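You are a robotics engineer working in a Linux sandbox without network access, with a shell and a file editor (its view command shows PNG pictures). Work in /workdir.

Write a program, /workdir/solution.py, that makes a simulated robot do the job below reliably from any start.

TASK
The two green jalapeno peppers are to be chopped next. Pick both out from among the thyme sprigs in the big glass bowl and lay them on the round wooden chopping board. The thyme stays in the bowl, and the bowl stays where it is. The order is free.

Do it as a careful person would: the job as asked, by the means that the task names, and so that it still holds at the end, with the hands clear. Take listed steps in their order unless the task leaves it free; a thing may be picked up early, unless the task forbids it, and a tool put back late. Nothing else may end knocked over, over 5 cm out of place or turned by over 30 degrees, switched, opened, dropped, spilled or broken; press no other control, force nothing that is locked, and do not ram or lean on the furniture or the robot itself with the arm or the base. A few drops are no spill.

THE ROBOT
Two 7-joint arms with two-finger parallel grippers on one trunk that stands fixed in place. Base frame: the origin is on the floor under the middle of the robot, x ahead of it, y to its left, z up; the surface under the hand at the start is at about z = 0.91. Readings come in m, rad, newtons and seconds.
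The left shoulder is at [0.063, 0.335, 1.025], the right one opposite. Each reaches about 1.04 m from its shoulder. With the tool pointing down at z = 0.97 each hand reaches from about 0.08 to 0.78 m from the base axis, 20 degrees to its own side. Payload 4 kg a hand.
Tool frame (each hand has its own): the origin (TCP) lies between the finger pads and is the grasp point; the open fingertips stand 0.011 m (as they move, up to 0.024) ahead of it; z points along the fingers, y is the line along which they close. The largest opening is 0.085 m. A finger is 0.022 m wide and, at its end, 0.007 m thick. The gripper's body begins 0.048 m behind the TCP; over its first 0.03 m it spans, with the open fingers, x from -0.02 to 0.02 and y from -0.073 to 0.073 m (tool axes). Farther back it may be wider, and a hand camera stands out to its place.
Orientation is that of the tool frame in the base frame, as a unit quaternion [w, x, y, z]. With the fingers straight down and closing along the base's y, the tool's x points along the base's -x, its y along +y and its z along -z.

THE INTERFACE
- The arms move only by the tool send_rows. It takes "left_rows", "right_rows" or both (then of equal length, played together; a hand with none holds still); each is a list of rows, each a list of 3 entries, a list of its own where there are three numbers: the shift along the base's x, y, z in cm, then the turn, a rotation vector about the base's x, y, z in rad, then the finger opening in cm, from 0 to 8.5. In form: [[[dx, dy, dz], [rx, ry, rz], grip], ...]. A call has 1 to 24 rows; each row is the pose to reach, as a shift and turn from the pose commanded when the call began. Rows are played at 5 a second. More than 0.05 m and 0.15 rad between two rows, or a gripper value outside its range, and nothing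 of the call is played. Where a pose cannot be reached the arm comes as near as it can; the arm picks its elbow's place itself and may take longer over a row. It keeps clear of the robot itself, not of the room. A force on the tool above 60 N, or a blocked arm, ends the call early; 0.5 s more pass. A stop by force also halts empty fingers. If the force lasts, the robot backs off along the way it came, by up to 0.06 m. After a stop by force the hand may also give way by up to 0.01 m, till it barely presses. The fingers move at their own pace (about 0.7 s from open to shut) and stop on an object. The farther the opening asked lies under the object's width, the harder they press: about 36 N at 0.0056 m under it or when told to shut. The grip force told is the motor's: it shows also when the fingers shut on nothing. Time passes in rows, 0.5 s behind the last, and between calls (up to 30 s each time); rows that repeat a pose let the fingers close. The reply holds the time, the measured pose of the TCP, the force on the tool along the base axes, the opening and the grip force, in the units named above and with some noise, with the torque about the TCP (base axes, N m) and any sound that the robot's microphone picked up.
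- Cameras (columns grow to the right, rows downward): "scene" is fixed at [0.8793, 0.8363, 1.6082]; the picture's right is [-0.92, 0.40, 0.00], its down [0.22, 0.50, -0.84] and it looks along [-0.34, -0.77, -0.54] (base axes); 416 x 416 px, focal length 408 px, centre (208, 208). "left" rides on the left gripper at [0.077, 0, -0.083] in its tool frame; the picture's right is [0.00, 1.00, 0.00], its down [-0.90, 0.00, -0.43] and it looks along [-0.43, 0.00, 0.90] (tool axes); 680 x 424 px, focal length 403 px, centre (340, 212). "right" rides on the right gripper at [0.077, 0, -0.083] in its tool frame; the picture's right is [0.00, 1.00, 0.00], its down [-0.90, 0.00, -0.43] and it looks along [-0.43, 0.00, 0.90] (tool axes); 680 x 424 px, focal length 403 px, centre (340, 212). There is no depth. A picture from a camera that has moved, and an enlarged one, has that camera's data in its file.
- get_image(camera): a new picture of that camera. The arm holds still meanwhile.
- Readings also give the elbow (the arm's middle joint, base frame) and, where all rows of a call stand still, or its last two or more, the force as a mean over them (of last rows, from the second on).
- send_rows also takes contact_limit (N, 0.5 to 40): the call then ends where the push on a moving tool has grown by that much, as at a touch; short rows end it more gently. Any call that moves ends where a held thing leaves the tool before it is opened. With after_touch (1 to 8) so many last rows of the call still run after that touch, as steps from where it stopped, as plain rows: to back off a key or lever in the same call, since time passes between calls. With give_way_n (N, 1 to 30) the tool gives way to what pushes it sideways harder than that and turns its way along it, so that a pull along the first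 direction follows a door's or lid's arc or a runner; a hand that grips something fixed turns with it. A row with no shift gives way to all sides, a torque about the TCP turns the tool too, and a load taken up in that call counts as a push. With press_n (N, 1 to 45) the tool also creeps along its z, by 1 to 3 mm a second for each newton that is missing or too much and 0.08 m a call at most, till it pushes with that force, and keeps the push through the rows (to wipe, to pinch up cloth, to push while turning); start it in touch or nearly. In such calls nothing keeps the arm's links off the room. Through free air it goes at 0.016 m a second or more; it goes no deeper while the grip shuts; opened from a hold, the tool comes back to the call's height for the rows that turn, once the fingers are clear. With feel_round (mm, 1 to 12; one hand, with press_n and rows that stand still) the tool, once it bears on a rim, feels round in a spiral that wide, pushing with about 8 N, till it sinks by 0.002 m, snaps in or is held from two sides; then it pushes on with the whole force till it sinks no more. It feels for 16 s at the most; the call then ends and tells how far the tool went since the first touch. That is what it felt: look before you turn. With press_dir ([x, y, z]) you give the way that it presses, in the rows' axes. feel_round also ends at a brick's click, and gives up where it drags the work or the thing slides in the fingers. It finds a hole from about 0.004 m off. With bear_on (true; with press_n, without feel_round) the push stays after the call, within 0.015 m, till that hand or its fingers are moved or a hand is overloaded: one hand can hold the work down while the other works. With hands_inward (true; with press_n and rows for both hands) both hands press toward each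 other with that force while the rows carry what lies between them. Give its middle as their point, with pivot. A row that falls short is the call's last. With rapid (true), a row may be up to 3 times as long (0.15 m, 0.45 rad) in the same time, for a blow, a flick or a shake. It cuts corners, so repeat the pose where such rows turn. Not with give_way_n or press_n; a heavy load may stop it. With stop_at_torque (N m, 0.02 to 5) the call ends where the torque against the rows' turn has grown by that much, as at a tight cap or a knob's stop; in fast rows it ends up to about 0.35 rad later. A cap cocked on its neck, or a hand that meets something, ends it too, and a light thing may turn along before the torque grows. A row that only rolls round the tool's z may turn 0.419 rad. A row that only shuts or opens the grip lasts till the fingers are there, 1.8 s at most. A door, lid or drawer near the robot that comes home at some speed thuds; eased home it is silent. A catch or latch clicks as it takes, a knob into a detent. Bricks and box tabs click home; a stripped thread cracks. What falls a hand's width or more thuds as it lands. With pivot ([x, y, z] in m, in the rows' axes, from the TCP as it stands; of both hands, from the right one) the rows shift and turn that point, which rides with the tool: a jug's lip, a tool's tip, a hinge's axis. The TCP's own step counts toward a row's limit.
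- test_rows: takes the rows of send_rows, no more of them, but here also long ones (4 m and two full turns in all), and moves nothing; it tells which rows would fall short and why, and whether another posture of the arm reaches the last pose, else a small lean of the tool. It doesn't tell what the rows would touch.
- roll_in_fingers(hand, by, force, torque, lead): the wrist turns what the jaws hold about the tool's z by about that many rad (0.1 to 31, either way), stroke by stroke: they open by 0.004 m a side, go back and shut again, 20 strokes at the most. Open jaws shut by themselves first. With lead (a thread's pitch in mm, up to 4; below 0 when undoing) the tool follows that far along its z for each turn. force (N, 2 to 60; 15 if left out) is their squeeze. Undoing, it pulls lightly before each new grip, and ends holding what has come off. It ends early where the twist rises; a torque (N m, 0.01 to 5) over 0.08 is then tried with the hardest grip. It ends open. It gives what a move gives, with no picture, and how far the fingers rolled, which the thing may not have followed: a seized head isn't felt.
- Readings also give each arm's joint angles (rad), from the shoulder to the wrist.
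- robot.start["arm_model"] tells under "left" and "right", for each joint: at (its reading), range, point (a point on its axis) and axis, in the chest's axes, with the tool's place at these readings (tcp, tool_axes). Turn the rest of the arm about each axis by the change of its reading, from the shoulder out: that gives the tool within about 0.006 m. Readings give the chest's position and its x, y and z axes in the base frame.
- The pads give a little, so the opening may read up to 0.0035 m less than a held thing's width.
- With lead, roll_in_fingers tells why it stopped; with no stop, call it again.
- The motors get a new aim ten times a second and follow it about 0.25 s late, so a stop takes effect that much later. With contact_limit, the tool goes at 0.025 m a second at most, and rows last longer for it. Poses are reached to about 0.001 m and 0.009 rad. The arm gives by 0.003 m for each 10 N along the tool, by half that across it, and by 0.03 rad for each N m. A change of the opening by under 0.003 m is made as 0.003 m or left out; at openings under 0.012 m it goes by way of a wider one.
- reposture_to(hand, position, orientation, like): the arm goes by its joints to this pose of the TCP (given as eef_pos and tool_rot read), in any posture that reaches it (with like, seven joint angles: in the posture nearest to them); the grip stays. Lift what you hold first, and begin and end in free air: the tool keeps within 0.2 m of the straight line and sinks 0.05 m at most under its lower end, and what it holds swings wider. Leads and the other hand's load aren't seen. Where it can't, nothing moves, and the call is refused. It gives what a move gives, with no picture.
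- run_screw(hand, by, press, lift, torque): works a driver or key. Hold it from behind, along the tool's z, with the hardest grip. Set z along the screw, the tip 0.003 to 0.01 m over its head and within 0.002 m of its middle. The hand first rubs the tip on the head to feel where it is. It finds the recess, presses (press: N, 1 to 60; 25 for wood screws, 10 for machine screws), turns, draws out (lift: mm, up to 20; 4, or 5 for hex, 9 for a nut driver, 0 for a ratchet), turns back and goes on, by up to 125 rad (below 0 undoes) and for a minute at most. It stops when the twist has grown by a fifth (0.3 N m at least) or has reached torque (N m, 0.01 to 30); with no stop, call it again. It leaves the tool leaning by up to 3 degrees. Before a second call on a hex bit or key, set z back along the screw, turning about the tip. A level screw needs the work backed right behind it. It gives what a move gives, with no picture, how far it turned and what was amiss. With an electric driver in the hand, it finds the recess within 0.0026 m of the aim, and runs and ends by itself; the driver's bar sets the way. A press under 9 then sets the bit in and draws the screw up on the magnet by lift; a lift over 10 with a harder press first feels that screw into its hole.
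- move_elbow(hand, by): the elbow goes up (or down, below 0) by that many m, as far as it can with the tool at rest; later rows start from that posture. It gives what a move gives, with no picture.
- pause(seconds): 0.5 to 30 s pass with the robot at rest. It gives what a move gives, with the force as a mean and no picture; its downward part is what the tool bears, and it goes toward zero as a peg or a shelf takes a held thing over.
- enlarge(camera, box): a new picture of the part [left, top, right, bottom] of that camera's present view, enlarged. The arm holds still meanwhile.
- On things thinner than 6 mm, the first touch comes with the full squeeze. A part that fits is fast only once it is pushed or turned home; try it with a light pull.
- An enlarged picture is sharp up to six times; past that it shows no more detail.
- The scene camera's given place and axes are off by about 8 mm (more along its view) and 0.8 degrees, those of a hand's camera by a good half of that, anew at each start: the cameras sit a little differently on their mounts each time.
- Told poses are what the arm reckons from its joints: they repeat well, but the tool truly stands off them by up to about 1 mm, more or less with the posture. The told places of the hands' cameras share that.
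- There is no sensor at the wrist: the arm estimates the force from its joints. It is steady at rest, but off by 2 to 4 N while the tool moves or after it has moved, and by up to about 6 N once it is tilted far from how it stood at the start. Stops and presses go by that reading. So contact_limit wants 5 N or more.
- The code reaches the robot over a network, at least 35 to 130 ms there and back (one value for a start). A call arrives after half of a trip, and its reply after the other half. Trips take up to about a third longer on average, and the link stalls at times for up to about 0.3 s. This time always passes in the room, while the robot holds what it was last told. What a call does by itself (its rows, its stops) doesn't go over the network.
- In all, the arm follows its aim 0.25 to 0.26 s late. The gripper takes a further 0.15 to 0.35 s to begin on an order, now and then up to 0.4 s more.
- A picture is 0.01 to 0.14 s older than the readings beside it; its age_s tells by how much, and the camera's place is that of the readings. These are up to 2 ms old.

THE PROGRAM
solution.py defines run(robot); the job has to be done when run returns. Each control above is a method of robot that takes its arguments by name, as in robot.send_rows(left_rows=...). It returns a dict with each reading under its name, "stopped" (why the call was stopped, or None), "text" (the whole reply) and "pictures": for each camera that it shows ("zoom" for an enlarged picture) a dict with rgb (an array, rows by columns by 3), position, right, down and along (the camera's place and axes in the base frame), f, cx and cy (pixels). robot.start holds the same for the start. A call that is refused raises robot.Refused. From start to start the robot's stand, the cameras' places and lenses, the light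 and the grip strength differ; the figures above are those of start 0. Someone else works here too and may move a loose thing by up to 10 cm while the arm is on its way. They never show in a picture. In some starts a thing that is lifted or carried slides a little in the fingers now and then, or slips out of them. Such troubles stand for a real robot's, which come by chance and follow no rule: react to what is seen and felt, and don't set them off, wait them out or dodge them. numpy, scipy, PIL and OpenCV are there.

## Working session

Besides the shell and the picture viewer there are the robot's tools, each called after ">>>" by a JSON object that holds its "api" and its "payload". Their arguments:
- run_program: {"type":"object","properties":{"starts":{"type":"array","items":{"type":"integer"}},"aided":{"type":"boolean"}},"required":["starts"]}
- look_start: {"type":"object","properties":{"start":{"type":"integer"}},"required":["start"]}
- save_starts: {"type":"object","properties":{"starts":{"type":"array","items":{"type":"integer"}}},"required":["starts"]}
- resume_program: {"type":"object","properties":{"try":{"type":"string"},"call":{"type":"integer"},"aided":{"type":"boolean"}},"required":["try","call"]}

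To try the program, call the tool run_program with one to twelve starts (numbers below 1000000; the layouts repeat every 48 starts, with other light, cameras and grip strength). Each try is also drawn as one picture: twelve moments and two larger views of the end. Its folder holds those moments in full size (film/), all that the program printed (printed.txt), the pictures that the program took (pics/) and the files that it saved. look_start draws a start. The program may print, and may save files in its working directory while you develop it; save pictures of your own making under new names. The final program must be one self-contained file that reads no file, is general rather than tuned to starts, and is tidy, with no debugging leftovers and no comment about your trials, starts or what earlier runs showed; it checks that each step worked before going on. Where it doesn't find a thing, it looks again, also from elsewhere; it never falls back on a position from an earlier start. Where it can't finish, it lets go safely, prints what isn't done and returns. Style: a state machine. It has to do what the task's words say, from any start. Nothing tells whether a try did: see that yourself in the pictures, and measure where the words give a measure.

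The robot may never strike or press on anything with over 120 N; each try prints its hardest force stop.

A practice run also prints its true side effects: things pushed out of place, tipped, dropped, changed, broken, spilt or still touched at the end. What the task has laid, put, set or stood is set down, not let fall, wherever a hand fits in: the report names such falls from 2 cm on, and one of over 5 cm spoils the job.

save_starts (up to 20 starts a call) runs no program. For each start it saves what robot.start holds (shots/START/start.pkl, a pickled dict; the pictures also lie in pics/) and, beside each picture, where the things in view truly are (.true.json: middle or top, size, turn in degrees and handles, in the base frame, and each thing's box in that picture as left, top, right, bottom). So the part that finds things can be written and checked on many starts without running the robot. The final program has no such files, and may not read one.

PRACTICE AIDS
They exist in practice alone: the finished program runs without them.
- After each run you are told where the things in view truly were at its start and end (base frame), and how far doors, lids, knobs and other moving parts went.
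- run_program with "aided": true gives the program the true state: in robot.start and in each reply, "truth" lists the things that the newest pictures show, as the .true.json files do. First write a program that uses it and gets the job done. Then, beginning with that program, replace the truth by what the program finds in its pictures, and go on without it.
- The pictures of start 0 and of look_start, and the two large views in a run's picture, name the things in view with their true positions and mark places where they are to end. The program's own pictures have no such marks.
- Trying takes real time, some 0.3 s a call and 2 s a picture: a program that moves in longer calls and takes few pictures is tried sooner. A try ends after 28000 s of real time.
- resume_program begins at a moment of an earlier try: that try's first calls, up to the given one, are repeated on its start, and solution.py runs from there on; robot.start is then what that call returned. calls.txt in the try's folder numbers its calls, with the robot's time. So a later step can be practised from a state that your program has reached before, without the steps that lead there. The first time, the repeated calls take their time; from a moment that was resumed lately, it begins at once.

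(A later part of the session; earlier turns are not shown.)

```bash
cd /workdir && cat parts/a_head.py parts/b_see.py
```

```text
"""Pick the two jalapenos out of the glass bowl and lay them on the round chopping board.

The right arm does the work. The scene camera tells roughly where bowl and board stand,
and the hand camera measures everything else. The state machine is the class Job.
Lengths are in m and angles in rad, in the base frame unless said otherwise.
"""
from collections import Counter
from dataclasses import dataclass, replace
from enum import Enum, auto
from itertools import product

import cv2
import numpy as np
from scipy.ndimage import distance_transform_edt, map_coordinates
from scipy.spatial.transform import Rotation

# Shapes of the things.
TABLE_Z = 0.91
BOARD_Z = TABLE_Z + 0.030
BOARD_RADIUS = 0.228
RIM_Z = TABLE_Z + 0.100
RIM_RADIUS = 0.145
FLOOR_Z = TABLE_Z + 0.007
WALL_Z = TABLE_Z + np.array([0.007, 0.024, 0.035, 0.060, 0.081, 0.100])
WALL_INSIDE = np.array([0.084, 0.095, 0.104, 0.124, 0.133, 0.139])
WALL_OUTSIDE = np.array([0.100, 0.113, 0.122, 0.139, 0.147, 0.150])
WALL_SLOPE = 1.0
PEPPER_COUNT = 2
PEPPER_RADIUS = 0.013
PEPPER_HALF_LENGTH = 0.036
STEM_LENGTH = 0.024
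BULKY_HEIGHT = 0.06
LEAST_LIKENESS = 0.58

# Shape of the right arm; the camera's place is in the tool frame.
SHOULDER = np.array([0.06, -0.33, 1.025])
UPPER_ARM, FOREARM, HAND_LENGTH = 0.421, 0.314, 0.3095
WRIST_REACH = UPPER_ARM + FOREARM - 0.011
CAMERA_PLACE = np.array([0.077, 0.0, -0.083])
CAMERA_PITCH = 0.444
PAD_HALF_WIDTH = 0.011
PAD_THICKNESS = 0.007
FINGER_THICKNESS = 0.013
MOST_ROWS = 24

# How the work is done.
WORKSPACE, WORKSPACE_SPREAD = np.array([0.62, 0.0, TABLE_Z]), 0.48
WIDE_OPEN = 0.085
PICK_OPENING = 0.039
SQUEEZE_STEP = 0.0031
THINNEST_GRIP, THICKEST_GRIP = 0.017, 0.032
SLACK_GRIP_N, FIRM_GRIP_N = 3.0, 5.0
TOUCH_N = 6.0
TIP_GAP = 0.0015
NEAR, HOVER = 0.032, 0.09
CARRY_Z = RIM_Z + 0.047
TRAVEL_Z = RIM_Z + 0.11
BOARD_MARGIN = 0.045
MOST_VISITS = 20

UP = np.array([0.0, 0.0, 1.0])


# ---------------------------------------------------------------- geometry

def heading(angle):
    return np.array([np.cos(angle), np.sin(angle), 0.0])


def at_height(point, z):
    return np.array([point[0], point[1], z])


def flat_distance(points, other):
    return np.linalg.norm((np.asarray(points) - other)[..., :2], axis=-1)


def wrapped(angle, period=2 * np.pi):
    return (angle + period / 2) % period - period / 2


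def bearing(point, origin=SHOULDER):
    return np.arctan2(point[1] - origin[1], point[0] - origin[0])


def turning(vector):
    return Rotation.from_rotvec(vector).as_matrix()


def leaning(direction, angle):
    """Turn that swings downward fingers toward a direction."""
    return turning(heading(direction - np.pi / 2) * angle)


def downward(yaw):
    """Tool axes with the fingers straight down and the camera toward yaw."""
    return turning(UP * yaw) @ np.diag([1.0, -1.0, -1.0])


def lattice(xs, ys, zs):
    return np.array(list(product(xs, ys, zs)), float)


@dataclass(frozen=True, eq=False)
class Pose:
    position: np.ndarray
    axes: np.ndarray

    def to_base(self, points):
        return points @ self.axes.T + self.position

    def shifted(self, by):
        return Pose(self.position + by, self.axes)

    def backed(self, distance):
        return self.shifted(-distance * self.axes[:, 2])

    def turned(self, turn):
        return Pose(self.position, turn @ self.axes)

    def way_to(self, other):
        turn = Rotation.from_matrix(other.axes @ self.axes.T).as_rotvec()
        return other.position - self.position, turn

    def steps_to(self, other, step):
        shift, turn = self.way_to(other)
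        count = int(max(np.linalg.norm(shift) / step, np.linalg.norm(turn) / 0.12)) + 1
        return [self.shifted(part * shift).turned(turning(part * turn)) for part in np.arange(1, count + 1) / count]


def reachable(pose):
    """Whether the arm, elbow up, reaches a pose with some room left in its joints."""
    to_wrist = pose.backed(HAND_LENGTH).position - SHOULDER
    span = np.linalg.norm(to_wrist)
    if not 0.30 < span < WRIST_REACH:
        return False
    direction = np.arctan2(to_wrist[1], to_wrist[0])
    slope = (np.arcsin(to_wrist[2] / span)
             - np.arccos((FOREARM ** 2 + span ** 2 - UPPER_ARM ** 2) / (2 * FOREARM * span)))
    forearm = heading(direction) * np.cos(slope) + UP * np.sin(slope)
    roll = wrapped(np.arctan2(pose.axes[1, 1], pose.axes[0, 1]) + np.pi / 2 - direction)
    return forearm @ pose.axes[:, 2] > np.cos(1.9) and abs(roll) < 2.5


def within_reach(pose):
    """The pose, leaning away from the shoulder as far as is needed to reach it."""
    leant = (pose.turned(leaning(bearing(pose.position), angle)) for angle in np.arange(0.0, 1.0, 0.02))
    return next(filter(reachable, leant), pose)


def raised(pose, z):
    return within_reach(pose.shifted(UP * max(0.0, z - pose.position[2])))


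def viewing_pose(target, height):
    """Pose from which the hand camera looks down at a target as steeply as the arm allows."""
    direction = bearing(target)
    for slant in np.arange(0.0, 1.0, 0.03):
        axes = leaning(direction, CAMERA_PITCH + slant) @ downward(direction)
        camera = target + height * (UP - np.tan(slant) * heading(direction))
        pose = Pose(camera - axes @ CAMERA_PLACE, axes)
        if reachable(pose):
            break
    return pose


def tip_reach(opening):
    """How far the fingertips stand ahead of the TCP."""
    return 0.024 - 0.013 * (opening / WIDE_OPEN) ** 2.6


def fingertip_points(opening):
    """Outer corners of both fingers' ends in the tool frame."""
    tip, edges = tip_reach(opening), (-PAD_HALF_WIDTH, PAD_HALF_WIDTH)
    pad, back = opening / 2 + PAD_THICKNESS, opening / 2 + FINGER_THICKNESS
    return np.vstack([lattice(edges, (-pad, pad), [tip]), lattice(edges, (-back, back), [tip - 0.007])])


# In the tool frame: the fingers' ends over their whole stroke on a pepper,
STROKE_POINTS = np.vstack([fingertip_points(PICK_OPENING), fingertip_points(2 * PEPPER_RADIUS)])
# the parts of the open fingers that dip in among the things,
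FINGER_POINTS = lattice((-PAD_HALF_WIDTH, 0.0, PAD_HALF_WIDTH),
                        np.outer((-1, 1), PICK_OPENING / 2 + np.array([0.003, FINGER_THICKNESS])).flat,
                        (0.0, 0.018))
# a held pepper, with its stem at either end,
HELD_POINTS = np.vstack([
    lattice(np.linspace(-1, 1, 5) * PEPPER_HALF_LENGTH, (-PEPPER_RADIUS, PEPPER_RADIUS), [0.014]),
    lattice(np.linspace(-1, 1, 9) * (PEPPER_HALF_LENGTH + STEM_LENGTH), [0.0], [0.014]),
])
# and the outline of knuckles, body, plug, flange, camera and wrist housing.
HAND_POINTS = np.vstack([
    lattice((-0.015, 0.015), (-0.053, 0.053), [-0.02]),
    lattice((-0.02, 0.02), (-0.068, 0.068), (-0.06, -0.09)),
    lattice([-0.055], (-0.018, 0.018), (-0.083, -0.10, -0.12)),
    lattice((-0.036, 0.036), (-0.036, 0.036), (-0.10, -0.14, -0.18)),
    lattice((0.064, 0.098), (-0.025, 0.025), (-0.082, -0.115)),
    lattice([0.076], (-0.045, 0.045), [-0.137]),
])


def gap_to_bowl(points, bowl, inside):
    """Least distance of some points from the bowl's wall; negative beyond it."""
    radius, z = flat_distance(points, bowl), points[..., 2]
    if inside:
        sideways = np.interp(z, WALL_Z, WALL_INSIDE) - radius
    else:
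        sideways = radius - np.interp(z, WALL_Z, WALL_OUTSIDE)
    over_rim = np.hypot(np.maximum(sideways, 0), z - RIM_Z)
    return np.where(z > RIM_Z, over_rim, np.sin(WALL_SLOPE) * sideways).min(axis=-1)


class Ground(Enum):
    """What a pepper lies on; the value is that surface's height."""
    BOWL = FLOOR_Z
    BOARD = BOARD_Z
    TABLE = TABLE_Z


# ---------------------------------------------------------------- seeing

def blurred(image, sigma):
    return cv2.GaussianBlur(image.astype(np.float32), (0, 0), sigma)


def morphed(image, operation, size):
    disc = cv2.getStructuringElement(cv2.MORPH_ELLIPSE, (size, size))
    return cv2.morphologyEx(image.astype(np.float32), operation, disc)


def matched(image, kernel):
    return cv2.filter2D(image.astype(np.float32), -1, kernel.astype(np.float32), borderType=cv2.BORDER_CONSTANT)


class Grid:
    """A level square of cells round a middle; rows go along x and columns along y."""

    def __init__(self, middle, half_size, cell=0.002):
        self.cell = cell
        steps = np.arange(-round(half_size / cell), round(half_size / cell) + 1) * cell
        self.half_size = steps[-1]
        self.points = middle + np.stack(np.broadcast_arrays(steps[:, None], steps[None, :], 0.0), axis=-1)

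    def read(self, values, points):
        index = (points - self.points[0, 0])[..., :2] / self.cell
        return map_coordinates(values, np.moveaxis(index, -1, 0), order=1, mode="nearest")

    def peak(self, values):
        index = np.unravel_index(np.argmax(values), values.shape)
        return self.points[index], values[index]

    def distance_from(self, mask):
        """Each cell's distance from a region; negative within it."""
        if not mask.any():
            return np.ones(mask.shape)
        return (distance_transform_edt(~mask) - distance_transform_edt(mask)) * self.cell


def colour_cast(*pictures):
    """A camera's colour cast, from the pale parts of its pictures."""
    colours = np.vstack([picture["rgb"][::8, ::8].reshape(-1, 3) for picture in pictures]).astype(float)
    most, least = colours.max(axis=1), colours.min(axis=1)
    pale = colours[(least > 0.55 * most) & (most > 80) & (most < 250)]
    return np.median(np.vstack([pale / pale[:, 1:2], np.ones(3)]), axis=0)


class View:
    """A picture, freed of its colour cast, with its camera."""

    def __init__(self, picture, cast, camera_shift=0.0):
        self.rgb = (picture["rgb"] / cast).astype(np.float32)
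        self.position = np.asarray(picture["position"]) + camera_shift
        self.axes = np.array([picture["right"], picture["down"], picture["along"]]).T
        self.focal = picture["f"]
        self.centre = np.array([picture["cx"], picture["cy"]]) - 0.5
        self.unhidden = np.ones(self.rgb.shape[:2], np.uint8)
        red, green, blue = cv2.split(np.log(blurred(self.rgb, 1.0) + 8))
        self.green_over_red, self.green_over_blue = green - red, green - blue
        self.red_clipped, self.green_clipped, _ = np.moveaxis(blurred(picture["rgb"], 1.0) > 236, -1, 0)

    def pixels(self, points):
        local = (points - self.position) @ self.axes
        return self.centre + self.focal * local[..., :2] / np.maximum(local[..., 2:], 0.02)

    def read(self, image, points):
        where = np.moveaxis(self.pixels(points)[..., ::-1], -1, 0)
        return map_coordinates(image.astype(np.float32), where, order=1, mode="nearest")

    def from_above(self, image, grid):
        where = self.pixels(grid.points).astype(np.float32)
        return cv2.remap(image.astype(np.float32), where, None, cv2.INTER_LINEAR)

    def shows(self, grid):
        return self.from_above(self.unhidden, grid) > 0.99

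    def hide(self, corners):
        """Leave out what a convex body covers."""
        cv2.fillConvexPoly(self.unhidden, cv2.convexHull(self.pixels(corners).astype(np.int32)), 0)

    def ray(self, point):
        return (point - self.position) / np.linalg.norm(point - self.position)

    def slid_to(self, point, z):
        """The place at height z that looks the same as a point."""
        ray = self.ray(point)
        return point + ray * (z - point[2]) / ray[2]

    def green(self):
        return (self.green_over_red > 0.1) & (self.green_over_blue > 0.2) & ~self.red_clipped

    def wooden(self):
        reddish = (self.green_over_red < -0.03) | self.red_clipped
        return reddish & (self.green_over_blue > np.where(self.green_clipped, 0.25, 0.48))

    def specks(self):
        """Where the picture shows a spot both greener and darker than its surroundings, such as a stray leaf."""
        red = np.log(blurred(self.rgb[..., 0], 1.0) + 8)
        return np.minimum(self.green_over_red - blurred(self.green_over_red, 5), blurred(red, 5) - red) > 0.04

    def bare(self, ground):
        """Where the picture shows a ground with nothing on it."""
        if ground is Ground.BOARD:
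            return self.wooden()
        return np.maximum(self.green_over_blue, self.green_over_blue - self.green_over_red) < 0.33


def mount_error(views, poses):
    """How far the hand camera sits from its told place, in tool axes, by the open pads' outline."""
    tip, sides = tip_reach(WIDE_OPEN), (-WIDE_OPEN / 2, WIDE_OPEN / 2)
    edge = np.vstack([lattice(np.linspace(-0.009, 0.009, 10), sides, [tip]),
                      lattice([-PAD_HALF_WIDTH], sides, tip - np.linspace(0.002, 0.018, 10))])
    error = np.zeros(3)
    for step, count, blur in ((0.0015, 11, 2.5), (0.0004, 6, 1.0)):
        steps = np.arange(-count, count + 1) * step
        guesses = error + lattice(steps, steps, steps)
        points, to_gap = edge - guesses[:, None], np.sign(edge) * (0, -step, 0)
        score = -100 * np.square(guesses).sum(axis=1)
        for view, pose in zip(views, poses):
            light = blurred(np.log(view.rgb.max(axis=2) + 10), blur)
            rise = view.read(light, pose.to_base(points + to_gap)) - view.read(light, pose.to_base(points - to_gap))
            score += np.tanh(rise / 0.5).mean(axis=1)
        error = guesses[np.argmax(score)]
    return error


def find_board(view, near, spread):
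    """Middle of the board's top, by its round wooden outline, or None."""
    grid = Grid(at_height(near, BOARD_Z), spread + BOARD_RADIUS + 0.03, 0.004)
    wood = (2 * view.from_above(view.wooden(), grid) - 1) * view.shows(grid)
    beyond = flat_distance(Grid(np.zeros(3), BOARD_RADIUS + 0.03, grid.cell).points, 0) - BOARD_RADIUS
    outline = -np.sign(beyond) * (np.abs(beyond) < 0.025)
    middle, score = grid.peak(matched(wood, outline / np.abs(outline).sum()))
    return middle if score > 0.35 else None


def find_bowl(view, near, spread):
    """Middle of the bowl's floor, by its rim's thin dark line round something green, or None."""
    grid = Grid(at_height(near, RIM_Z - 0.002), spread + RIM_RADIUS + 0.02)
    light = np.log(view.from_above(blurred(view.rgb.mean(axis=2), 0.6), grid) + 20)
    shown = morphed(view.shows(grid), cv2.MORPH_ERODE, 9)

    def fetched(image, offset):
        shift = np.float32([[1, 0, -offset[1] / grid.cell], [0, 1, -offset[0] / grid.cell]])
        return cv2.warpAffine(image, shift, image.shape[::-1])

    votes = []
    for angle in np.linspace(0, np.pi, 32, endpoint=False):
        out = heading(angle)
        dip = np.minimum(fetched(light, 0.006 * out), fetched(light, -0.006 * out)) - light
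        line = morphed(np.clip(dip / 0.25, 0, 1) * shown, cv2.MORPH_DILATE, 3)
        votes.append((fetched(line, RIM_RADIUS * out) + fetched(line, -RIM_RADIUS * out)) / 2)
    below = Grid(at_height(near, FLOOR_Z + PEPPER_RADIUS), grid.half_size)
    filled = cv2.blur(view.from_above(view.green(), below), (90, 90)) > 0.03
    middle, score = grid.peak(blurred(np.mean(votes, axis=0), 0.8) * filled)
    return at_height(middle, FLOOR_Z) if score > 0.3 else None


@dataclass(frozen=True, eq=False)
class Pepper:
    middle: np.ndarray
    yaw: float
    likeness: float
    view: View
    ground: Ground = None

    def wholly_seen(self):
        grid = Grid(self.middle, 0.05)
        return self.view.shows(grid)[pod_distance(grid.points - self.middle, self.yaw) < 0.002].all()

    def plainness(self):
        """How well the view shows the pepper: best whole and from straight above."""
        return -self.view.ray(self.middle)[2] * (1.0 if self.wholly_seen() else 0.7)


def pod_distance(offsets, yaw):
    """Distance from a pod's outline as seen from above; negative within it."""
    along = np.abs(offsets @ heading(yaw)) - (PEPPER_HALF_LENGTH - PEPPER_RADIUS)
    return np.hypot(np.maximum(along, 0), offsets @ heading(yaw + np.pi / 2)) - PEPPER_RADIUS


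def pepper_skin(view, grid):
    """From 0 to 1, how deeply green and free of leafy texture each cell is."""
    light = np.log(np.minimum(blurred(view.from_above(view.rgb[..., 1], grid), 0.6), 110) + 15)
    leafy = blurred(morphed(light, cv2.MORPH_BLACKHAT, 7), 2.5)
    green = view.from_above(view.green_over_red * view.green() * view.unhidden, grid)
    skin = np.clip((green - leafy - 0.11) / 0.14, 0, 1)
    without_glints = morphed(skin, cv2.MORPH_CLOSE, 15)
    return np.where(leafy < 0.06, without_glints, skin)


def find_peppers(view, near, spread):
    """The peppers that a view shows round a point, taken to lie at that point's height."""
    grid = Grid(near, spread)
    skin = blurred(pepper_skin(view, Grid(near, grid.half_size, grid.cell / 2)), 0.8)[::2, ::2]
    yaws = np.linspace(0, np.pi, 18, endpoint=False)
    fits = []
    for yaw in yaws:
        distance = pod_distance(Grid(np.zeros(3), 0.05).points, yaw)
        body, halo = distance < -0.002, (distance > 0.004) & (distance < 0.010)
        fits.append(matched(skin, body / body.sum() - 0.7 * halo / halo.sum()))
    fit, best_yaw = np.max(fits, axis=0), yaws[np.argmax(fits, axis=0)]

    peppers = []
    while fit.max() > LEAST_LIKENESS:
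        middle, likeness = grid.peak(fit)
        peppers.append(Pepper(middle, best_yaw.flat[np.argmax(fit)], likeness, view))
        fit[pod_distance(grid.points - middle, peppers[-1].yaw) < 0.008] = 0

    for _ in range(2):
        distances = [pod_distance(grid.points - pepper.middle, pepper.yaw) for pepper in peppers]
        for index, distance in enumerate(distances):
            own = (distance < 0.006) & (distance <= np.min(distances, axis=0))
            points, weights = grid.points[own], skin[own] + 1e-6
            spreads = np.cov(points.T, aweights=weights)
            peppers[index] = replace(peppers[index], middle=np.average(points, axis=0, weights=weights),
                                     yaw=0.5 * np.arctan2(2 * spreads[0, 1], spreads[0, 0] - spreads[1, 1]))
    return peppers


def sight_peppers(view, bowl, board):
    """The peppers that a view shows, each on its ground; those behind the glass are left out."""
    ahead = view.slid_to(view.position + view.axes[:, 2], BOARD_Z)
    peppers = []
    for pepper in find_peppers(view, ahead, 0.36):
        on = {ground: view.slid_to(pepper.middle, ground.value + PEPPER_RADIUS) for ground in Ground}
        if flat_distance(on[Ground.BOWL], bowl) < WALL_OUTSIDE[1]:
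            if flat_distance(view.slid_to(pepper.middle, RIM_Z), bowl) > WALL_INSIDE[-1] - PEPPER_RADIUS:
                continue
            ground = Ground.BOWL
        else:
            ground = Ground.BOARD if flat_distance(on[Ground.BOARD], board) < BOARD_RADIUS else Ground.TABLE
        peppers.append(replace(pepper, middle=on[ground], ground=ground))
    return peppers


def height_over_ground(pepper, sightings):
    """How high a pepper lies, by where the lines of sight to it meet; None if they are too few."""
    same = [other for other in sightings if flat_distance(other.middle, pepper.middle) < 0.018 and other.wholly_seen()]
    rays = [other.view.ray(other.middle) for other in same]
    if all(one @ other > np.cos(0.2) for one in rays for other in rays):
        return None
    across = [np.eye(3) - np.outer(ray, ray) for ray in rays]
    crossing = np.linalg.solve(sum(across), sum(part @ other.middle for part, other in zip(across, same)))
    return crossing[2] - pepper.middle[2]


def gather(sighted):
    """The peppers in several views; each ground's are taken from the view that shows them best."""
    peppers = []
    for ground in Ground:
        groups = [[pepper for pepper in group if pepper.ground is ground] for group in sighted]
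        for pepper in max(groups, key=lambda group: sum(one.plainness() for one in group)):
            height = height_over_ground(pepper, sum(groups, []))
            if ground is Ground.TABLE and (height is None or abs(height) > 0.015):
                continue
            if ground is Ground.BOWL and height is not None and height > 0.009:
                middle = pepper.view.slid_to(pepper.middle, pepper.middle[2] + min(height, 0.05))
                pepper = replace(pepper, middle=middle)
            peppers.append(pepper)
    return sorted(peppers, key=lambda one: (one.ground is Ground.TABLE, -one.likeness))[:PEPPER_COUNT]


def rides_along(before, after):
    """Whether leaves keep their place in the hand camera's picture while the hand moves."""
    first, second = (blurred(view.rgb[..., 1], 1.5) - blurred(view.rgb[..., 1], 6) for view in (before, after))
    energy = np.sqrt(blurred(first * first, 8) * blurred(second * second, 8))
    alike = blurred(first * second, 8) > 0.8 * energy + 2
    return np.count_nonzero(alike & before.green() & after.green() & (after.unhidden > 0)) > 2500


class Clutter:
    """Map of what lies about on a ground. Wide things, and what is unseen, are taken to be tall."""

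    def __init__(self, ground, grid, taken, strewn):
        self.ground, self.grid, self.taken, self.strewn = ground, grid, taken, strewn
        self.from_things = grid.distance_from(taken)
        self.from_leaves = grid.distance_from(strewn)
        self.from_bulky = grid.distance_from(morphed(morphed(taken, cv2.MORPH_CLOSE, 5), cv2.MORPH_OPEN, 19) > 0)

    @classmethod
    def seen(cls, view, ground, grid, but=None):
        """What a view shows on a ground, but for one pepper."""
        free = view.from_above(view.bare(ground) * view.unhidden, grid) > 0.5
        if but is not None:
            free |= pod_distance(grid.points - but.middle, but.yaw) < 0.005
        return cls(ground, grid, blurred(free, 1.0) < 0.5, view.from_above(view.specks(), grid) > 0.3)

    def with_newcomers(self, view):
        """The map together with the sizeable things that a later view shows."""
        covered = view.from_above(~view.bare(self.ground) * view.unhidden, self.grid)
        return Clutter(self.ground, self.grid, self.taken | (morphed(covered, cv2.MORPH_OPEN, 9) > 0.5), self.strewn)

    def room(self, points):
        """Least distance of some points near the ground from any thing."""
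        return self.grid.read(self.from_things, points).min(axis=-1)

    def leafless_room(self, points):
        """Least distance of some points near the ground from any stray leaf."""
        return self.grid.read(self.from_leaves, points).min(axis=-1)

    def headroom(self, points):
        """Least distance of some higher points from the bulky things."""
        over = points[..., 2] - self.ground.value - BULKY_HEIGHT
        return np.maximum(self.grid.read(self.from_bulky, points), over).min(axis=-1)
```

```bash
cd /workdir && cat parts/c_plan.py parts/d_arm.py
```

```text
# ---------------------------------------------------------------- planning

def lack(value, wanted):
    """Cost of a distance under the wanted one: 1 where nothing is left of it."""
    return np.square(np.maximum(1 - value / wanted, 0))


@dataclass(frozen=True, eq=False)
class Grasp:
    """The fingers come down to entry, draw the pepper off the wall if need be, and shut at pose."""
    pepper: Pepper
    entry: Pose
    pose: Pose
    room: float
    cost: float

    def moved_to(self, pepper):
        shift = pepper.middle - self.pepper.middle
        return replace(self, pepper=pepper, entry=self.entry.shifted(shift), pose=self.pose.shifted(shift))


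def straddling_poses(pepper):
    """Poses with the fingers down on both sides of a pepper, each with the cost of its lean."""
    for flip, pitch, roll in product((0, np.pi), np.linspace(-0.63, 0.63, 19), np.linspace(-0.48, 0.48, 25)):
        yaw = pepper.yaw + flip
        pose = Pose(pepper.middle, leaning(yaw + np.pi / 2, roll) @ leaning(yaw, pitch) @ downward(yaw))
        too_low = pepper.middle[2] - PEPPER_RADIUS + TIP_GAP - pose.to_base(STROKE_POINTS)[:, 2].min()
        pose = pose.backed(too_low / -pose.axes[2, 2])
        if reachable(pose.backed(0.015)):
            yield pose, pitch ** 2 + 5 * roll ** 2


def overreach(pose, shifts):
    """By how much the wrist would be out of reach if a pose were shifted."""
    wrists = pose.backed(HAND_LENGTH).position + shifts
    return np.maximum(np.linalg.norm(wrists - SHOULDER, axis=-1) - WRIST_REACH, 0)


def plan_grasp(pepper, aim, bowl, board, failed):
    """The grasp that keeps best clear of wall and things and of where grasps have failed, or None.

    The hand leans about as it will have to at the aim on the board, so that the pepper arrives level.
    """
    clutter = Clutter.seen(pepper.view, pepper.ground, Grid(pepper.middle, 0.14), but=pepper)
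    in_bowl = pepper.ground is Ground.BOWL
    offsets = lattice(np.linspace(-0.012, 0.012, 9), np.linspace(-0.006, 0.006, 9), [0.0])
    offset_cost = 0.25 * np.square(offsets[:, :2] / (0.015, 0.004)).sum(axis=1)
    shifts = offsets @ turning(UP * pepper.yaw).T
    farther = flat_distance(aim, SHOULDER) - flat_distance(pepper.middle, SHOULDER)
    to_laying = heading(bearing(pepper.middle)) * farther + UP * (BOARD_Z - pepper.ground.value)

    best = None
    for pose, lean_cost in straddling_poses(pepper):
        tips, fingers, hand = (pose.to_base(points) + shifts[:, None]
                               for points in (STROKE_POINTS, FINGER_POINTS, HAND_POINTS))
        room = clutter.room(fingers)
        in_wall = np.maximum(TIP_GAP - gap_to_bowl(tips, bowl, in_bowl), 0)
        headroom = gap_to_bowl(hand, bowl, in_bowl)
        if not in_bowl:
            headroom = np.minimum(headroom, clutter.headroom(hand))
        cost = (lean_cost + offset_cost + lack(room, 0.008) + 150 * in_wall + lack(headroom, 0.02)
                + 10 * overreach(pose, to_laying)
                + 2 * flat_distance(pose.to_base(CAMERA_PLACE), bowl if in_bowl else board)
                + sum(flat_distance(pose.position + shifts, place) < 0.005 for place in failed))
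        cost[(headroom < 0.006) | (in_wall > (0.011 if in_bowl else 0.0))] = np.inf
        index = np.argmin(cost)
        if cost[index] < (best.cost if best else np.inf):
            pose, inward = pose.shifted(shifts[index]), heading(bearing(bowl, pepper.middle))
            best = Grasp(pepper, entry=pose.shifted(UP * in_wall[index] / np.cos(WALL_SLOPE)),
                         pose=pose.shifted(inward * in_wall[index] / np.sin(WALL_SLOPE)),
                         room=room[index], cost=cost[index])
    return best


def laying_room(pose, shifts, clutter, bowl):
    """How far the hand and its pepper would keep from the things round them if a pose were shifted."""
    low, hand = (pose.to_base(points) + shifts[..., None, :]
                 for points in (np.vstack([HELD_POINTS, FINGER_POINTS]), HAND_POINTS))
    return np.min([clutter.room(low), clutter.headroom(hand), gap_to_bowl(hand, bowl, False)], axis=0)


def plan_laying(grasp, aim, clutter, bowl, board):
    """Pose in which the held pepper lies level on bare wood near an aim, or None."""
    height = grasp.pose.position[2] - grasp.pepper.middle[2] + PEPPER_RADIUS
    spots = Grid(board + UP * height, BOARD_RADIUS, 0.01).points
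    spots = spots[flat_distance(spots, board) < BOARD_RADIUS - 1.5 * BOARD_MARGIN]
    spot_cost = flat_distance(spots, aim) / 0.04
    shifts = spots - grasp.pose.position

    choices = []
    for turn in np.linspace(-1.6, 1.6, 17):
        pose = grasp.pose.turned(turning(UP * turn))
        room = laying_room(pose, shifts, clutter, bowl)
        held, fingers = (clutter.leafless_room(pose.to_base(points) + shifts[:, None])
                         for points in (HELD_POINTS, STROKE_POINTS))
        cost = (spot_cost + 6 * lack(room, 0.03) + 12 * lack(held, 0.025) + 3 * lack(fingers, 0.012)
                + np.square(overreach(pose, shifts) / 0.08) + 0.1 * abs(turn))
        cost[room < 0.003] = np.inf
        index = np.argmin(cost)
        pose = within_reach(pose.shifted(shifts[index]))
        if np.isfinite(cost[index]) and reachable(pose):
            choices.append((cost[index], pose))
    return min(choices, key=lambda choice: choice[0])[1] if choices else None


# ---------------------------------------------------------------- moving

class Blocked(Exception):
    """The arm did not get to where it was sent."""


class Arm:
    """The right arm with its fingers and its camera."""

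    def __init__(self, robot):
        self.robot = robot
        self.readings = robot.start
        self.opening = WIDE_OPEN
        self.cast = np.ones(3)
        self.mount_error = np.zeros(3)

    @staticmethod
    def pose_in(readings):
        turn = Rotation.from_quat(np.roll(readings["right_tool_rot"], -1))
        return Pose(np.array(readings["right_eef_pos"]), turn.as_matrix())

    @property
    def pose(self):
        return self.pose_in(self.readings)

    @property
    def width(self):
        return self.readings["right_gripper_width"]

    @property
    def grip_force(self):
        return self.readings["right_finger_force"]

    def short_of(self, goal):
        """How far the hand is from a pose, with a turn counted as its swing at the camera."""
        shift, turn = self.pose.way_to(goal)
        return max(np.linalg.norm(shift), 0.1 * np.linalg.norm(turn))

    def reposture(self, hand, pose, joints):
        """Bring an arm to a pose, in a posture near the given one if it can; tell whether it went."""
        orientation = np.roll(Rotation.from_matrix(pose.axes).as_quat(), 1).tolist()
        for posture in ({"like": joints}, {}):
            try:
                self.readings = self.robot.reposture_to(hand=hand, position=pose.position.tolist(),
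                                                        orientation=orientation, **posture)
            except self.robot.Refused:
                continue
            return not self.readings["stopped"]
        return False

    def send(self, ways, **options):
        rows = [[(100 * shift).tolist(), turn.tolist(), 100 * self.opening] for shift, turn in ways]
        self.readings = self.robot.send_rows(right_rows=rows, **options)
        return self.readings["stopped"]

    def follow(self, goals, step, **options):
        """Go through some poses in straight lines; tell why the hand was stopped, if it was."""
        path = [self.pose]
        for goal in goals:
            path += path[-1].steps_to(goal, step)
        for first in range(1, len(path), MOST_ROWS):
            stopped = self.send([self.pose.way_to(pose) for pose in path[first:first + MOST_ROWS]], **options)
            if stopped:
                return stopped
        return None

    def travel(self, *goals, step=0.035):
        """Go through free air; False if the load left the fingers on the way."""
        stopped = self.follow(goals, step)
        if not stopped and self.short_of(goals[-1]) > 0.004:
            stopped = self.follow(goals[-1:], step)
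        if stopped and "left the tool" in stopped:
            return False
        if stopped or self.short_of(goals[-1]) > 0.008:
            raise Blocked(stopped or "a pose is out of reach")
        return True

    def feel_toward(self, goal, step, expected):
        """Go on to a pose until the hand touches something; tell how far short of it that was.

        A touch earlier than expected counts only if it holds the hand a second time.
        """
        short = self.short_of(goal)
        while True:
            touched = self.follow([goal], step, contact_limit=TOUCH_N)
            progress, short = short - self.short_of(goal), self.short_of(goal)
            if not touched or short < expected or progress < 0.0015:
                return short

    def open_to(self, opening):
        self.opening = opening
        self.send([(np.zeros(3), np.zeros(3))] * 2)

    def squeeze(self):
        """Shut the fingers bit by bit until they press gently and steadily; tell whether on a pepper's width."""
        for _ in range(16):
            force = self.grip_force
            opening = self.opening - SQUEEZE_STEP if force < FIRM_GRIP_N else self.opening
            if opening < THINNEST_GRIP:
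                break
            self.open_to(opening)
            if force >= FIRM_GRIP_N and abs(self.grip_force - force) < 1.5:
                return self.width < THICKEST_GRIP
        return False

    def picture(self):
        return self.robot.get_image(camera="right")["pictures"]["right"]

    def calibrate(self):
        """Measure the camera's colour cast and its place on its mount, with the fingers wide open."""
        pictures = [self.robot.start["pictures"]["right"], self.picture()]
        self.cast = colour_cast(*pictures)
        self.mount_error = mount_error([View(picture, self.cast) for picture in pictures],
                                       [self.pose_in(self.robot.start), self.pose])

    def look(self, holding=False):
        """A view from the hand camera, without what the fingers and a held pepper cover."""
        view = View(self.picture(), self.cast, self.pose.axes @ self.mount_error)
        inner = self.width / 2 - 0.002
        finger = np.vstack([lattice((-0.014, 0.014), (inner, inner + 0.017), [tip_reach(self.width) + 0.002]),
                            lattice((-0.022, 0.022), (inner, 0.078), [-0.035])])
        for side in (-1, 1):
            view.hide(self.pose.to_base(finger * (1, side, 1)))
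        if holding:
            view.hide(self.pose.to_base(lattice((-0.05, 0.05), (-0.017, 0.017), (0.0, 0.035))))
        return view

    def look_at(self, target, height):
        self.opening = WIDE_OPEN
        self.travel(viewing_pose(target, height))
        return self.look()

    def sees_pepper_between_pads(self, view):
        between = lattice(np.linspace(-0.008, 0.008, 9), np.linspace(-0.008, 0.008, 9), [0.012])
        return view.read(view.green(), self.pose.to_base(between)).mean() > 0.4
```

```bash
cd /workdir && cat parts/e_job.py parts/z_dev.py
```

```text
# ---------------------------------------------------------------- the job

class State(Enum):
    PREPARE = auto()
    LOCATE = auto()
    SURVEY = auto()
    SEARCH = auto()
    CHOOSE = auto()
    APPROACH = auto()
    GRIP = auto()
    LIFT = auto()
    CARRY = auto()
    LAY = auto()
    PUT_BACK = auto()
    RELEASE = auto()
    VERIFY = auto()
    RECOVER = auto()
    GIVE_UP = auto()
    END = auto()


class Job:
    """Each state is a method of the same name, which checks its own work and names the next state."""

    def __init__(self, robot):
        self.robot = robot
        self.arm = Arm(robot)
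        self.visits = Counter()
        self.overviews = self.take_overviews()
        self.bowl = self.board = self.board_clutter = None
        self.sighted = []
        self.peppers = []
        self.laid = []
        self.failed = []
        self.grasp = self.laying = None
        self.holding = False
        self.trouble = "the steps went round without end"

    def run(self):
        state = State.PREPARE
        while state is not State.END:
            self.visits[state] += 1
            if self.visits[state] > MOST_VISITS:
                state = State.GIVE_UP
            try:
                state = getattr(self, state.name.lower())()
            except (Blocked, self.robot.Refused) as error:
                state = self.setback(f"the arm was held up ({error})", State.RECOVER)

    def setback(self, trouble, next_state):
        self.trouble = trouble
        return next_state

    def misgrip(self, trouble, next_state):
        self.failed.append(self.grasp.entry.position)
        return self.setback(trouble, next_state)

    def take_overviews(self):
        """Views of the whole counter, one at a time: the scene camera's and the hand's by turns."""
        for y in (-0.15, 0.15, -0.4, 0.0, 0.3, -0.28):
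            picture = self.robot.get_image(camera="scene")["pictures"]["scene"]
            yield View(picture, colour_cast(picture))
            yield self.arm.look_at(WORKSPACE + (0.06, y, 0.0), 0.52)

    def toward_bowl(self, distance):
        return heading(bearing(self.bowl, self.board)) * distance

    def laying_aim(self):
        """The first pepper goes well in on the board, so that the second need not pass over it."""
        return self.board + self.toward_bowl(0.15 if self.laid else -0.08)

    def look_at_board(self):
        return self.arm.look_at(self.board + self.toward_bowl(0.06), 0.43)

    def look_at_held_pepper(self):
        """A view from the hand, or None if the pepper is no longer both felt and seen in it."""
        view = self.arm.look(holding=True)
        self.holding = (self.arm.sees_pepper_between_pads(view)
                        and (self.arm.grip_force > SLACK_GRIP_N or self.arm.squeeze()))
        return view if self.holding else None

    def slipped(self):
        return self.setback("a pepper slipped out of the fingers", State.RELEASE)

    def prepare(self):
        """Park the left arm, and give the right one a posture in which its wrist can turn both ways."""
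        self.arm.reposture("left", Pose(np.array([0.36, 0.40, 1.2]), downward(-2.3)), [-0.2, 0, 0, 1.4, 0, 1.7, 2.5])
        ready = Pose(np.array([0.5, -0.25, 1.2]), leaning(0.0, CAMERA_PITCH) @ downward(0.0))
        if not self.arm.reposture("right", ready, [0.2, 0, 0, 1.4, 0, 1.3, 0]):
            self.arm.travel(self.arm.pose.shifted(UP * 0.04))
            raise Blocked("it found no way to its working posture")
        if self.arm.width < WIDE_OPEN - 0.001:
            self.arm.open_to(WIDE_OPEN)
        self.arm.calibrate()
        return State.LOCATE

    def locate(self):
        """Find roughly where board and bowl stand."""
        while self.board is None or self.bowl is None:
            view = next(self.overviews, None)
            if view is None:
                return self.setback("the bowl or the board was not found", State.GIVE_UP)
            if self.board is None:
                self.board = find_board(view, WORKSPACE, WORKSPACE_SPREAD)
            if self.bowl is None:
                self.bowl = find_bowl(view, WORKSPACE, WORKSPACE_SPREAD)
        return State.SURVEY

    def survey(self):
        """Measure board, bowl and peppers anew from above."""
        over_board = self.look_at_board()
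        self.board = find_board(over_board, self.board, 0.15)
        if self.board is None:
            return self.setback("the board was not where it seemed to be", State.LOCATE)
        between = self.arm.look_at(self.bowl - self.toward_bowl(0.11) - 0.06 * heading(bearing(self.bowl)), 0.38)
        over_bowl = self.arm.look_at(self.bowl, 0.38)
        expected, self.bowl = self.bowl, find_bowl(over_bowl, self.bowl, 0.15)
        if self.bowl is None or flat_distance(self.bowl, expected) > 0.05:
            return self.setback("the bowl was not where it seemed to be", State.LOCATE)

        self.board_clutter = Clutter.seen(over_board, Ground.BOARD, Grid(self.board, BOARD_RADIUS + 0.05))
        self.sighted = [sight_peppers(view, self.bowl, self.board) for view in (over_board, between, over_bowl)]
        self.peppers = gather(self.sighted)
        return State.CHOOSE if len(self.peppers) == PEPPER_COUNT else State.SEARCH

    def search(self):
        """Look for a missing pepper from all round bowl and board."""
        for middle, radius in ((self.bowl, RIM_RADIUS), (self.board, BOARD_RADIUS)):
            for quarter in range(4):
                side = heading(bearing(middle) + np.pi / 2 * (quarter + self.visits[State.SEARCH] / 2))
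                view = self.arm.look_at(middle + radius * side, 0.43)
                self.sighted.append(sight_peppers(view, self.bowl, self.board))
                self.peppers = gather(self.sighted)
                if len(self.peppers) == PEPPER_COUNT:
                    return State.CHOOSE
        return State.CHOOSE

    def choose(self):
        """Take the pepper that is easiest to grip. One that fell on the board or left its middle is laid anew."""
        on_board = [pepper for pepper in self.peppers if pepper.ground is Ground.BOARD]
        on_board.sort(key=lambda pepper: min((flat_distance(pepper.middle, place) for place in self.laid), default=0))
        well_laid = [pepper for pepper in on_board[:len(self.laid)]
                     if flat_distance(pepper.middle, self.board) < BOARD_RADIUS - BOARD_MARGIN]
        self.laid = [pepper.middle for pepper in well_laid]

        grasps = [plan_grasp(pepper, self.laying_aim(), self.bowl, self.board, self.failed)
                  for pepper in self.peppers if pepper not in well_laid]
        grasps = [grasp for grasp in grasps if grasp and (grasp.room > 0.003 or grasp.pepper not in on_board)]
        if grasps:
            self.grasp = min(grasps, key=lambda grasp: grasp.cost)
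            return State.APPROACH
        if len(on_board) == PEPPER_COUNT:
            return State.VERIFY
        if len(self.peppers) == PEPPER_COUNT:
            return self.setback("a pepper lies where the hand has no room to grip it", State.SURVEY)
        return self.setback("a pepper was not found", State.SURVEY if self.visits[State.SEARCH] < 3 else State.GIVE_UP)

    def approach(self):
        """Come over the pepper, and aim again from close by."""
        pepper, hover = self.grasp.pepper, within_reach(self.grasp.entry.backed(HOVER))
        self.arm.opening = PICK_OPENING
        self.arm.travel(raised(hover, TRAVEL_Z), hover)
        for found in find_peppers(self.arm.look(), pepper.middle, 0.1):
            if flat_distance(found.middle, pepper.middle) < 0.01 and abs(wrapped(found.yaw - pepper.yaw, np.pi)) < 0.2:
                self.grasp = self.grasp.moved_to(replace(found, ground=pepper.ground))
                return State.GRIP
        return self.setback("a pepper was no longer where it had been seen", State.SURVEY)

    def grip(self):
        """Lower the fingers round the pepper, see that it is between them, and shut them gently."""
        self.arm.travel(within_reach(self.grasp.entry.backed(NEAR)), step=0.02)
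        for goal in (self.grasp.entry, self.grasp.pose):
            if self.arm.short_of(goal) > 0.002 and self.arm.feel_toward(goal, 0.004, 0.003) > 0.005:
                return self.misgrip("something was in the fingers' way", State.RELEASE)
        if not self.arm.sees_pepper_between_pads(self.arm.look()):
            return self.misgrip("the pepper was not between the fingers", State.RELEASE)
        if not self.arm.squeeze():
            return self.misgrip("the fingers did not shut on one pepper alone", State.RELEASE)
        self.holding = True
        return State.LIFT

    def lift(self):
        """Lift the pepper over the rim's height, and see that no thyme comes with it."""
        views = []
        for z in (self.arm.pose.position[2] + 0.04, CARRY_Z):
            self.arm.travel(raised(self.arm.pose, z), step=0.015)
            views.append(self.look_at_held_pepper())
            if not self.holding:
                return self.slipped()
        if self.grasp.pepper.ground is Ground.BOWL and rides_along(*views):
            return self.misgrip("thyme came up with the pepper", State.PUT_BACK)
        return State.CARRY

    def carry(self):
        """Take the pepper low across the rim, where the board is under it, to over a free spot."""
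        self.laying = plan_laying(self.grasp, self.laying_aim(), self.board_clutter, self.bowl, self.board)
        if self.laying is None:
            return self.misgrip("the board has no free spot within reach", State.PUT_BACK)
        way = [raised(self.laying.backed(NEAR), CARRY_Z)]
        if flat_distance(self.arm.pose.position, self.board) > BOARD_RADIUS:
            edge = at_height(self.board + self.toward_bowl(BOARD_RADIUS - 0.02), CARRY_Z)
            way.insert(0, within_reach(Pose(edge, self.arm.pose.axes)))
        arrived = self.arm.travel(*way, step=0.025)
        view = self.look_at_held_pepper()
        if view is None:
            return self.slipped()
        room = laying_room(self.laying, np.zeros(3), self.board_clutter, self.bowl)
        self.board_clutter = self.board_clutter.with_newcomers(view)
        still_free = laying_room(self.laying, np.zeros(3), self.board_clutter, self.bowl) > room / 2 - 0.004
        return State.LAY if arrived and still_free else State.CARRY

    def lay(self):
        """Lower the pepper until the board bears it."""
        self.arm.travel(within_reach(self.laying.backed(NEAR)), self.laying.shifted(UP * 0.018), step=0.015)
        if self.look_at_held_pepper() is None:
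            return self.slipped()
        short = self.arm.feel_toward(self.laying.shifted(-UP * 0.014), 0.0016, 0.019)
        if not 0.002 < short < 0.03:
            self.arm.travel(raised(self.arm.pose, CARRY_Z), step=0.015)
            return self.misgrip("the board was not felt at its height", State.PUT_BACK)
        self.laid.append(self.arm.pose.position)
        return State.RELEASE

    def put_back(self):
        """Set the held pepper down where it was taken."""
        pose = self.grasp.pose
        self.arm.travel(raised(self.arm.pose, CARRY_Z), raised(pose, CARRY_Z), within_reach(pose.shifted(UP * NEAR)),
                        step=0.02)
        if self.look_at_held_pepper() is None:
            return self.slipped()
        self.arm.feel_toward(pose, 0.003, 0.005)
        return State.RELEASE

    def release(self):
        """Ease the fingers open and draw them back."""
        if self.arm.opening < PICK_OPENING - 2 * SQUEEZE_STEP:
            self.arm.open_to(self.arm.opening + 1.5 * SQUEEZE_STEP)
        self.arm.open_to(max(self.arm.opening, PICK_OPENING))
        self.holding = False
        if self.arm.pose.position[2] < CARRY_Z - NEAR:
            self.arm.travel(within_reach(self.arm.pose.backed(NEAR)), step=0.01)
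        self.arm.travel(raised(self.arm.pose, TRAVEL_Z))
        return State.SURVEY

    def verify(self):
        """See once more, with the hand well clear, that both peppers lie still on the board."""
        now = sight_peppers(self.look_at_board(), self.bowl, self.board)
        earlier = [pepper.middle for pepper in self.sighted[0] + self.peppers]
        resting = [pepper for pepper in now
                   if pepper.ground is Ground.BOARD and flat_distance(earlier, pepper.middle).min() < 0.004]
        if len(resting) >= PEPPER_COUNT:
            print("Both peppers lie on the chopping board.")
            return State.END
        if self.visits[State.VERIFY] % 2 == 0:
            self.laid = [pepper.middle for pepper in resting]
        return self.setback("a pepper does not lie still on the board", State.SURVEY)

    def let_go(self):
        """Set down what is held and clear the hand, as far as the arm can still move."""
        for step in ([self.put_back] if self.holding else []) + [self.release]:
            try:
                step()
            except (Blocked, self.robot.Refused) as error:
                print(f"While letting go, the arm was held up: {error}")

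    def recover(self):
        self.let_go()
        return State.PREPARE if self.visits[State.RECOVER] <= 3 else State.GIVE_UP

    def give_up(self):
        self.let_go()
        count = sum(pepper.ground is Ground.BOARD for pepper in self.peppers)
        print(f"Not done: {count} of {PEPPER_COUNT} peppers were last seen on the board; {self.trouble}.")
        return State.END


def run(robot):
    Job(robot).run()


# ================= dev harness =================
import pickle as _pk, traceback as _tb
class _Spy:
    def __init__(s, robot):
        s.r = robot; s.start = robot.start; s.Refused = robot.Refused; s.log = [('start', robot.start)]; s.tag = ''
    def __getattr__(s, n):
        def f(**k):
            r = getattr(s.r, n)(**k); s.log.append((s.tag, r))
            odd = [key + ':' + str(v)[:90] for key, v in r.items() if 'reach' in key or (key == 'stopped' and v and 'as was asked' not in v)]
            if odd: print('   !', s.tag, odd)
            return r
        return f
_scenario = None
def run(robot):
    spy = _Spy(robot); job = Job(spy); line = []
    def wrap(name):
        f = getattr(job, name)
        def g():
            spy.tag = name; job.trouble0 = job.trouble; job.trouble = None
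            try: nxt = f()
            except (Blocked, robot.Refused) as e:
                line.append(f'{name} BLOCKED {e}'); raise
            x = ''
            if name == 'choose' and nxt is State.APPROACH: x = '(%s c%.1f r%.0f)' % (job.grasp.pepper.ground.name, job.grasp.cost, job.grasp.room * 1000)
            if name == 'grip': x = '(%.0fN)' % job.arm.readings['right_finger_force']
            if name == 'lay': x = '(%.0fmm)' % ((job.arm.pose.position[2] - job.laying.position[2]) * 1000)
            if job.trouble: x += '[%s]' % job.trouble
            else: job.trouble = job.trouble0
            if x or name in ('search', 'verify', 'carry', 'put_back', 'recover'): line.append(name + x)
            return nxt
        setattr(job, name, g)
    for st in State:
        if st is not State.END: wrap(st.name.lower())
    try:
        if _scenario: _scenario(job, spy, line)
        job.run()
    except Exception: _tb.print_exc(); print(_tb.format_exc())
    finally:
        print(' '.join(line), 't=%.0f' % job.arm.readings['t']); _pk.dump(spy.log, open('log.pkl', 'wb'))
```

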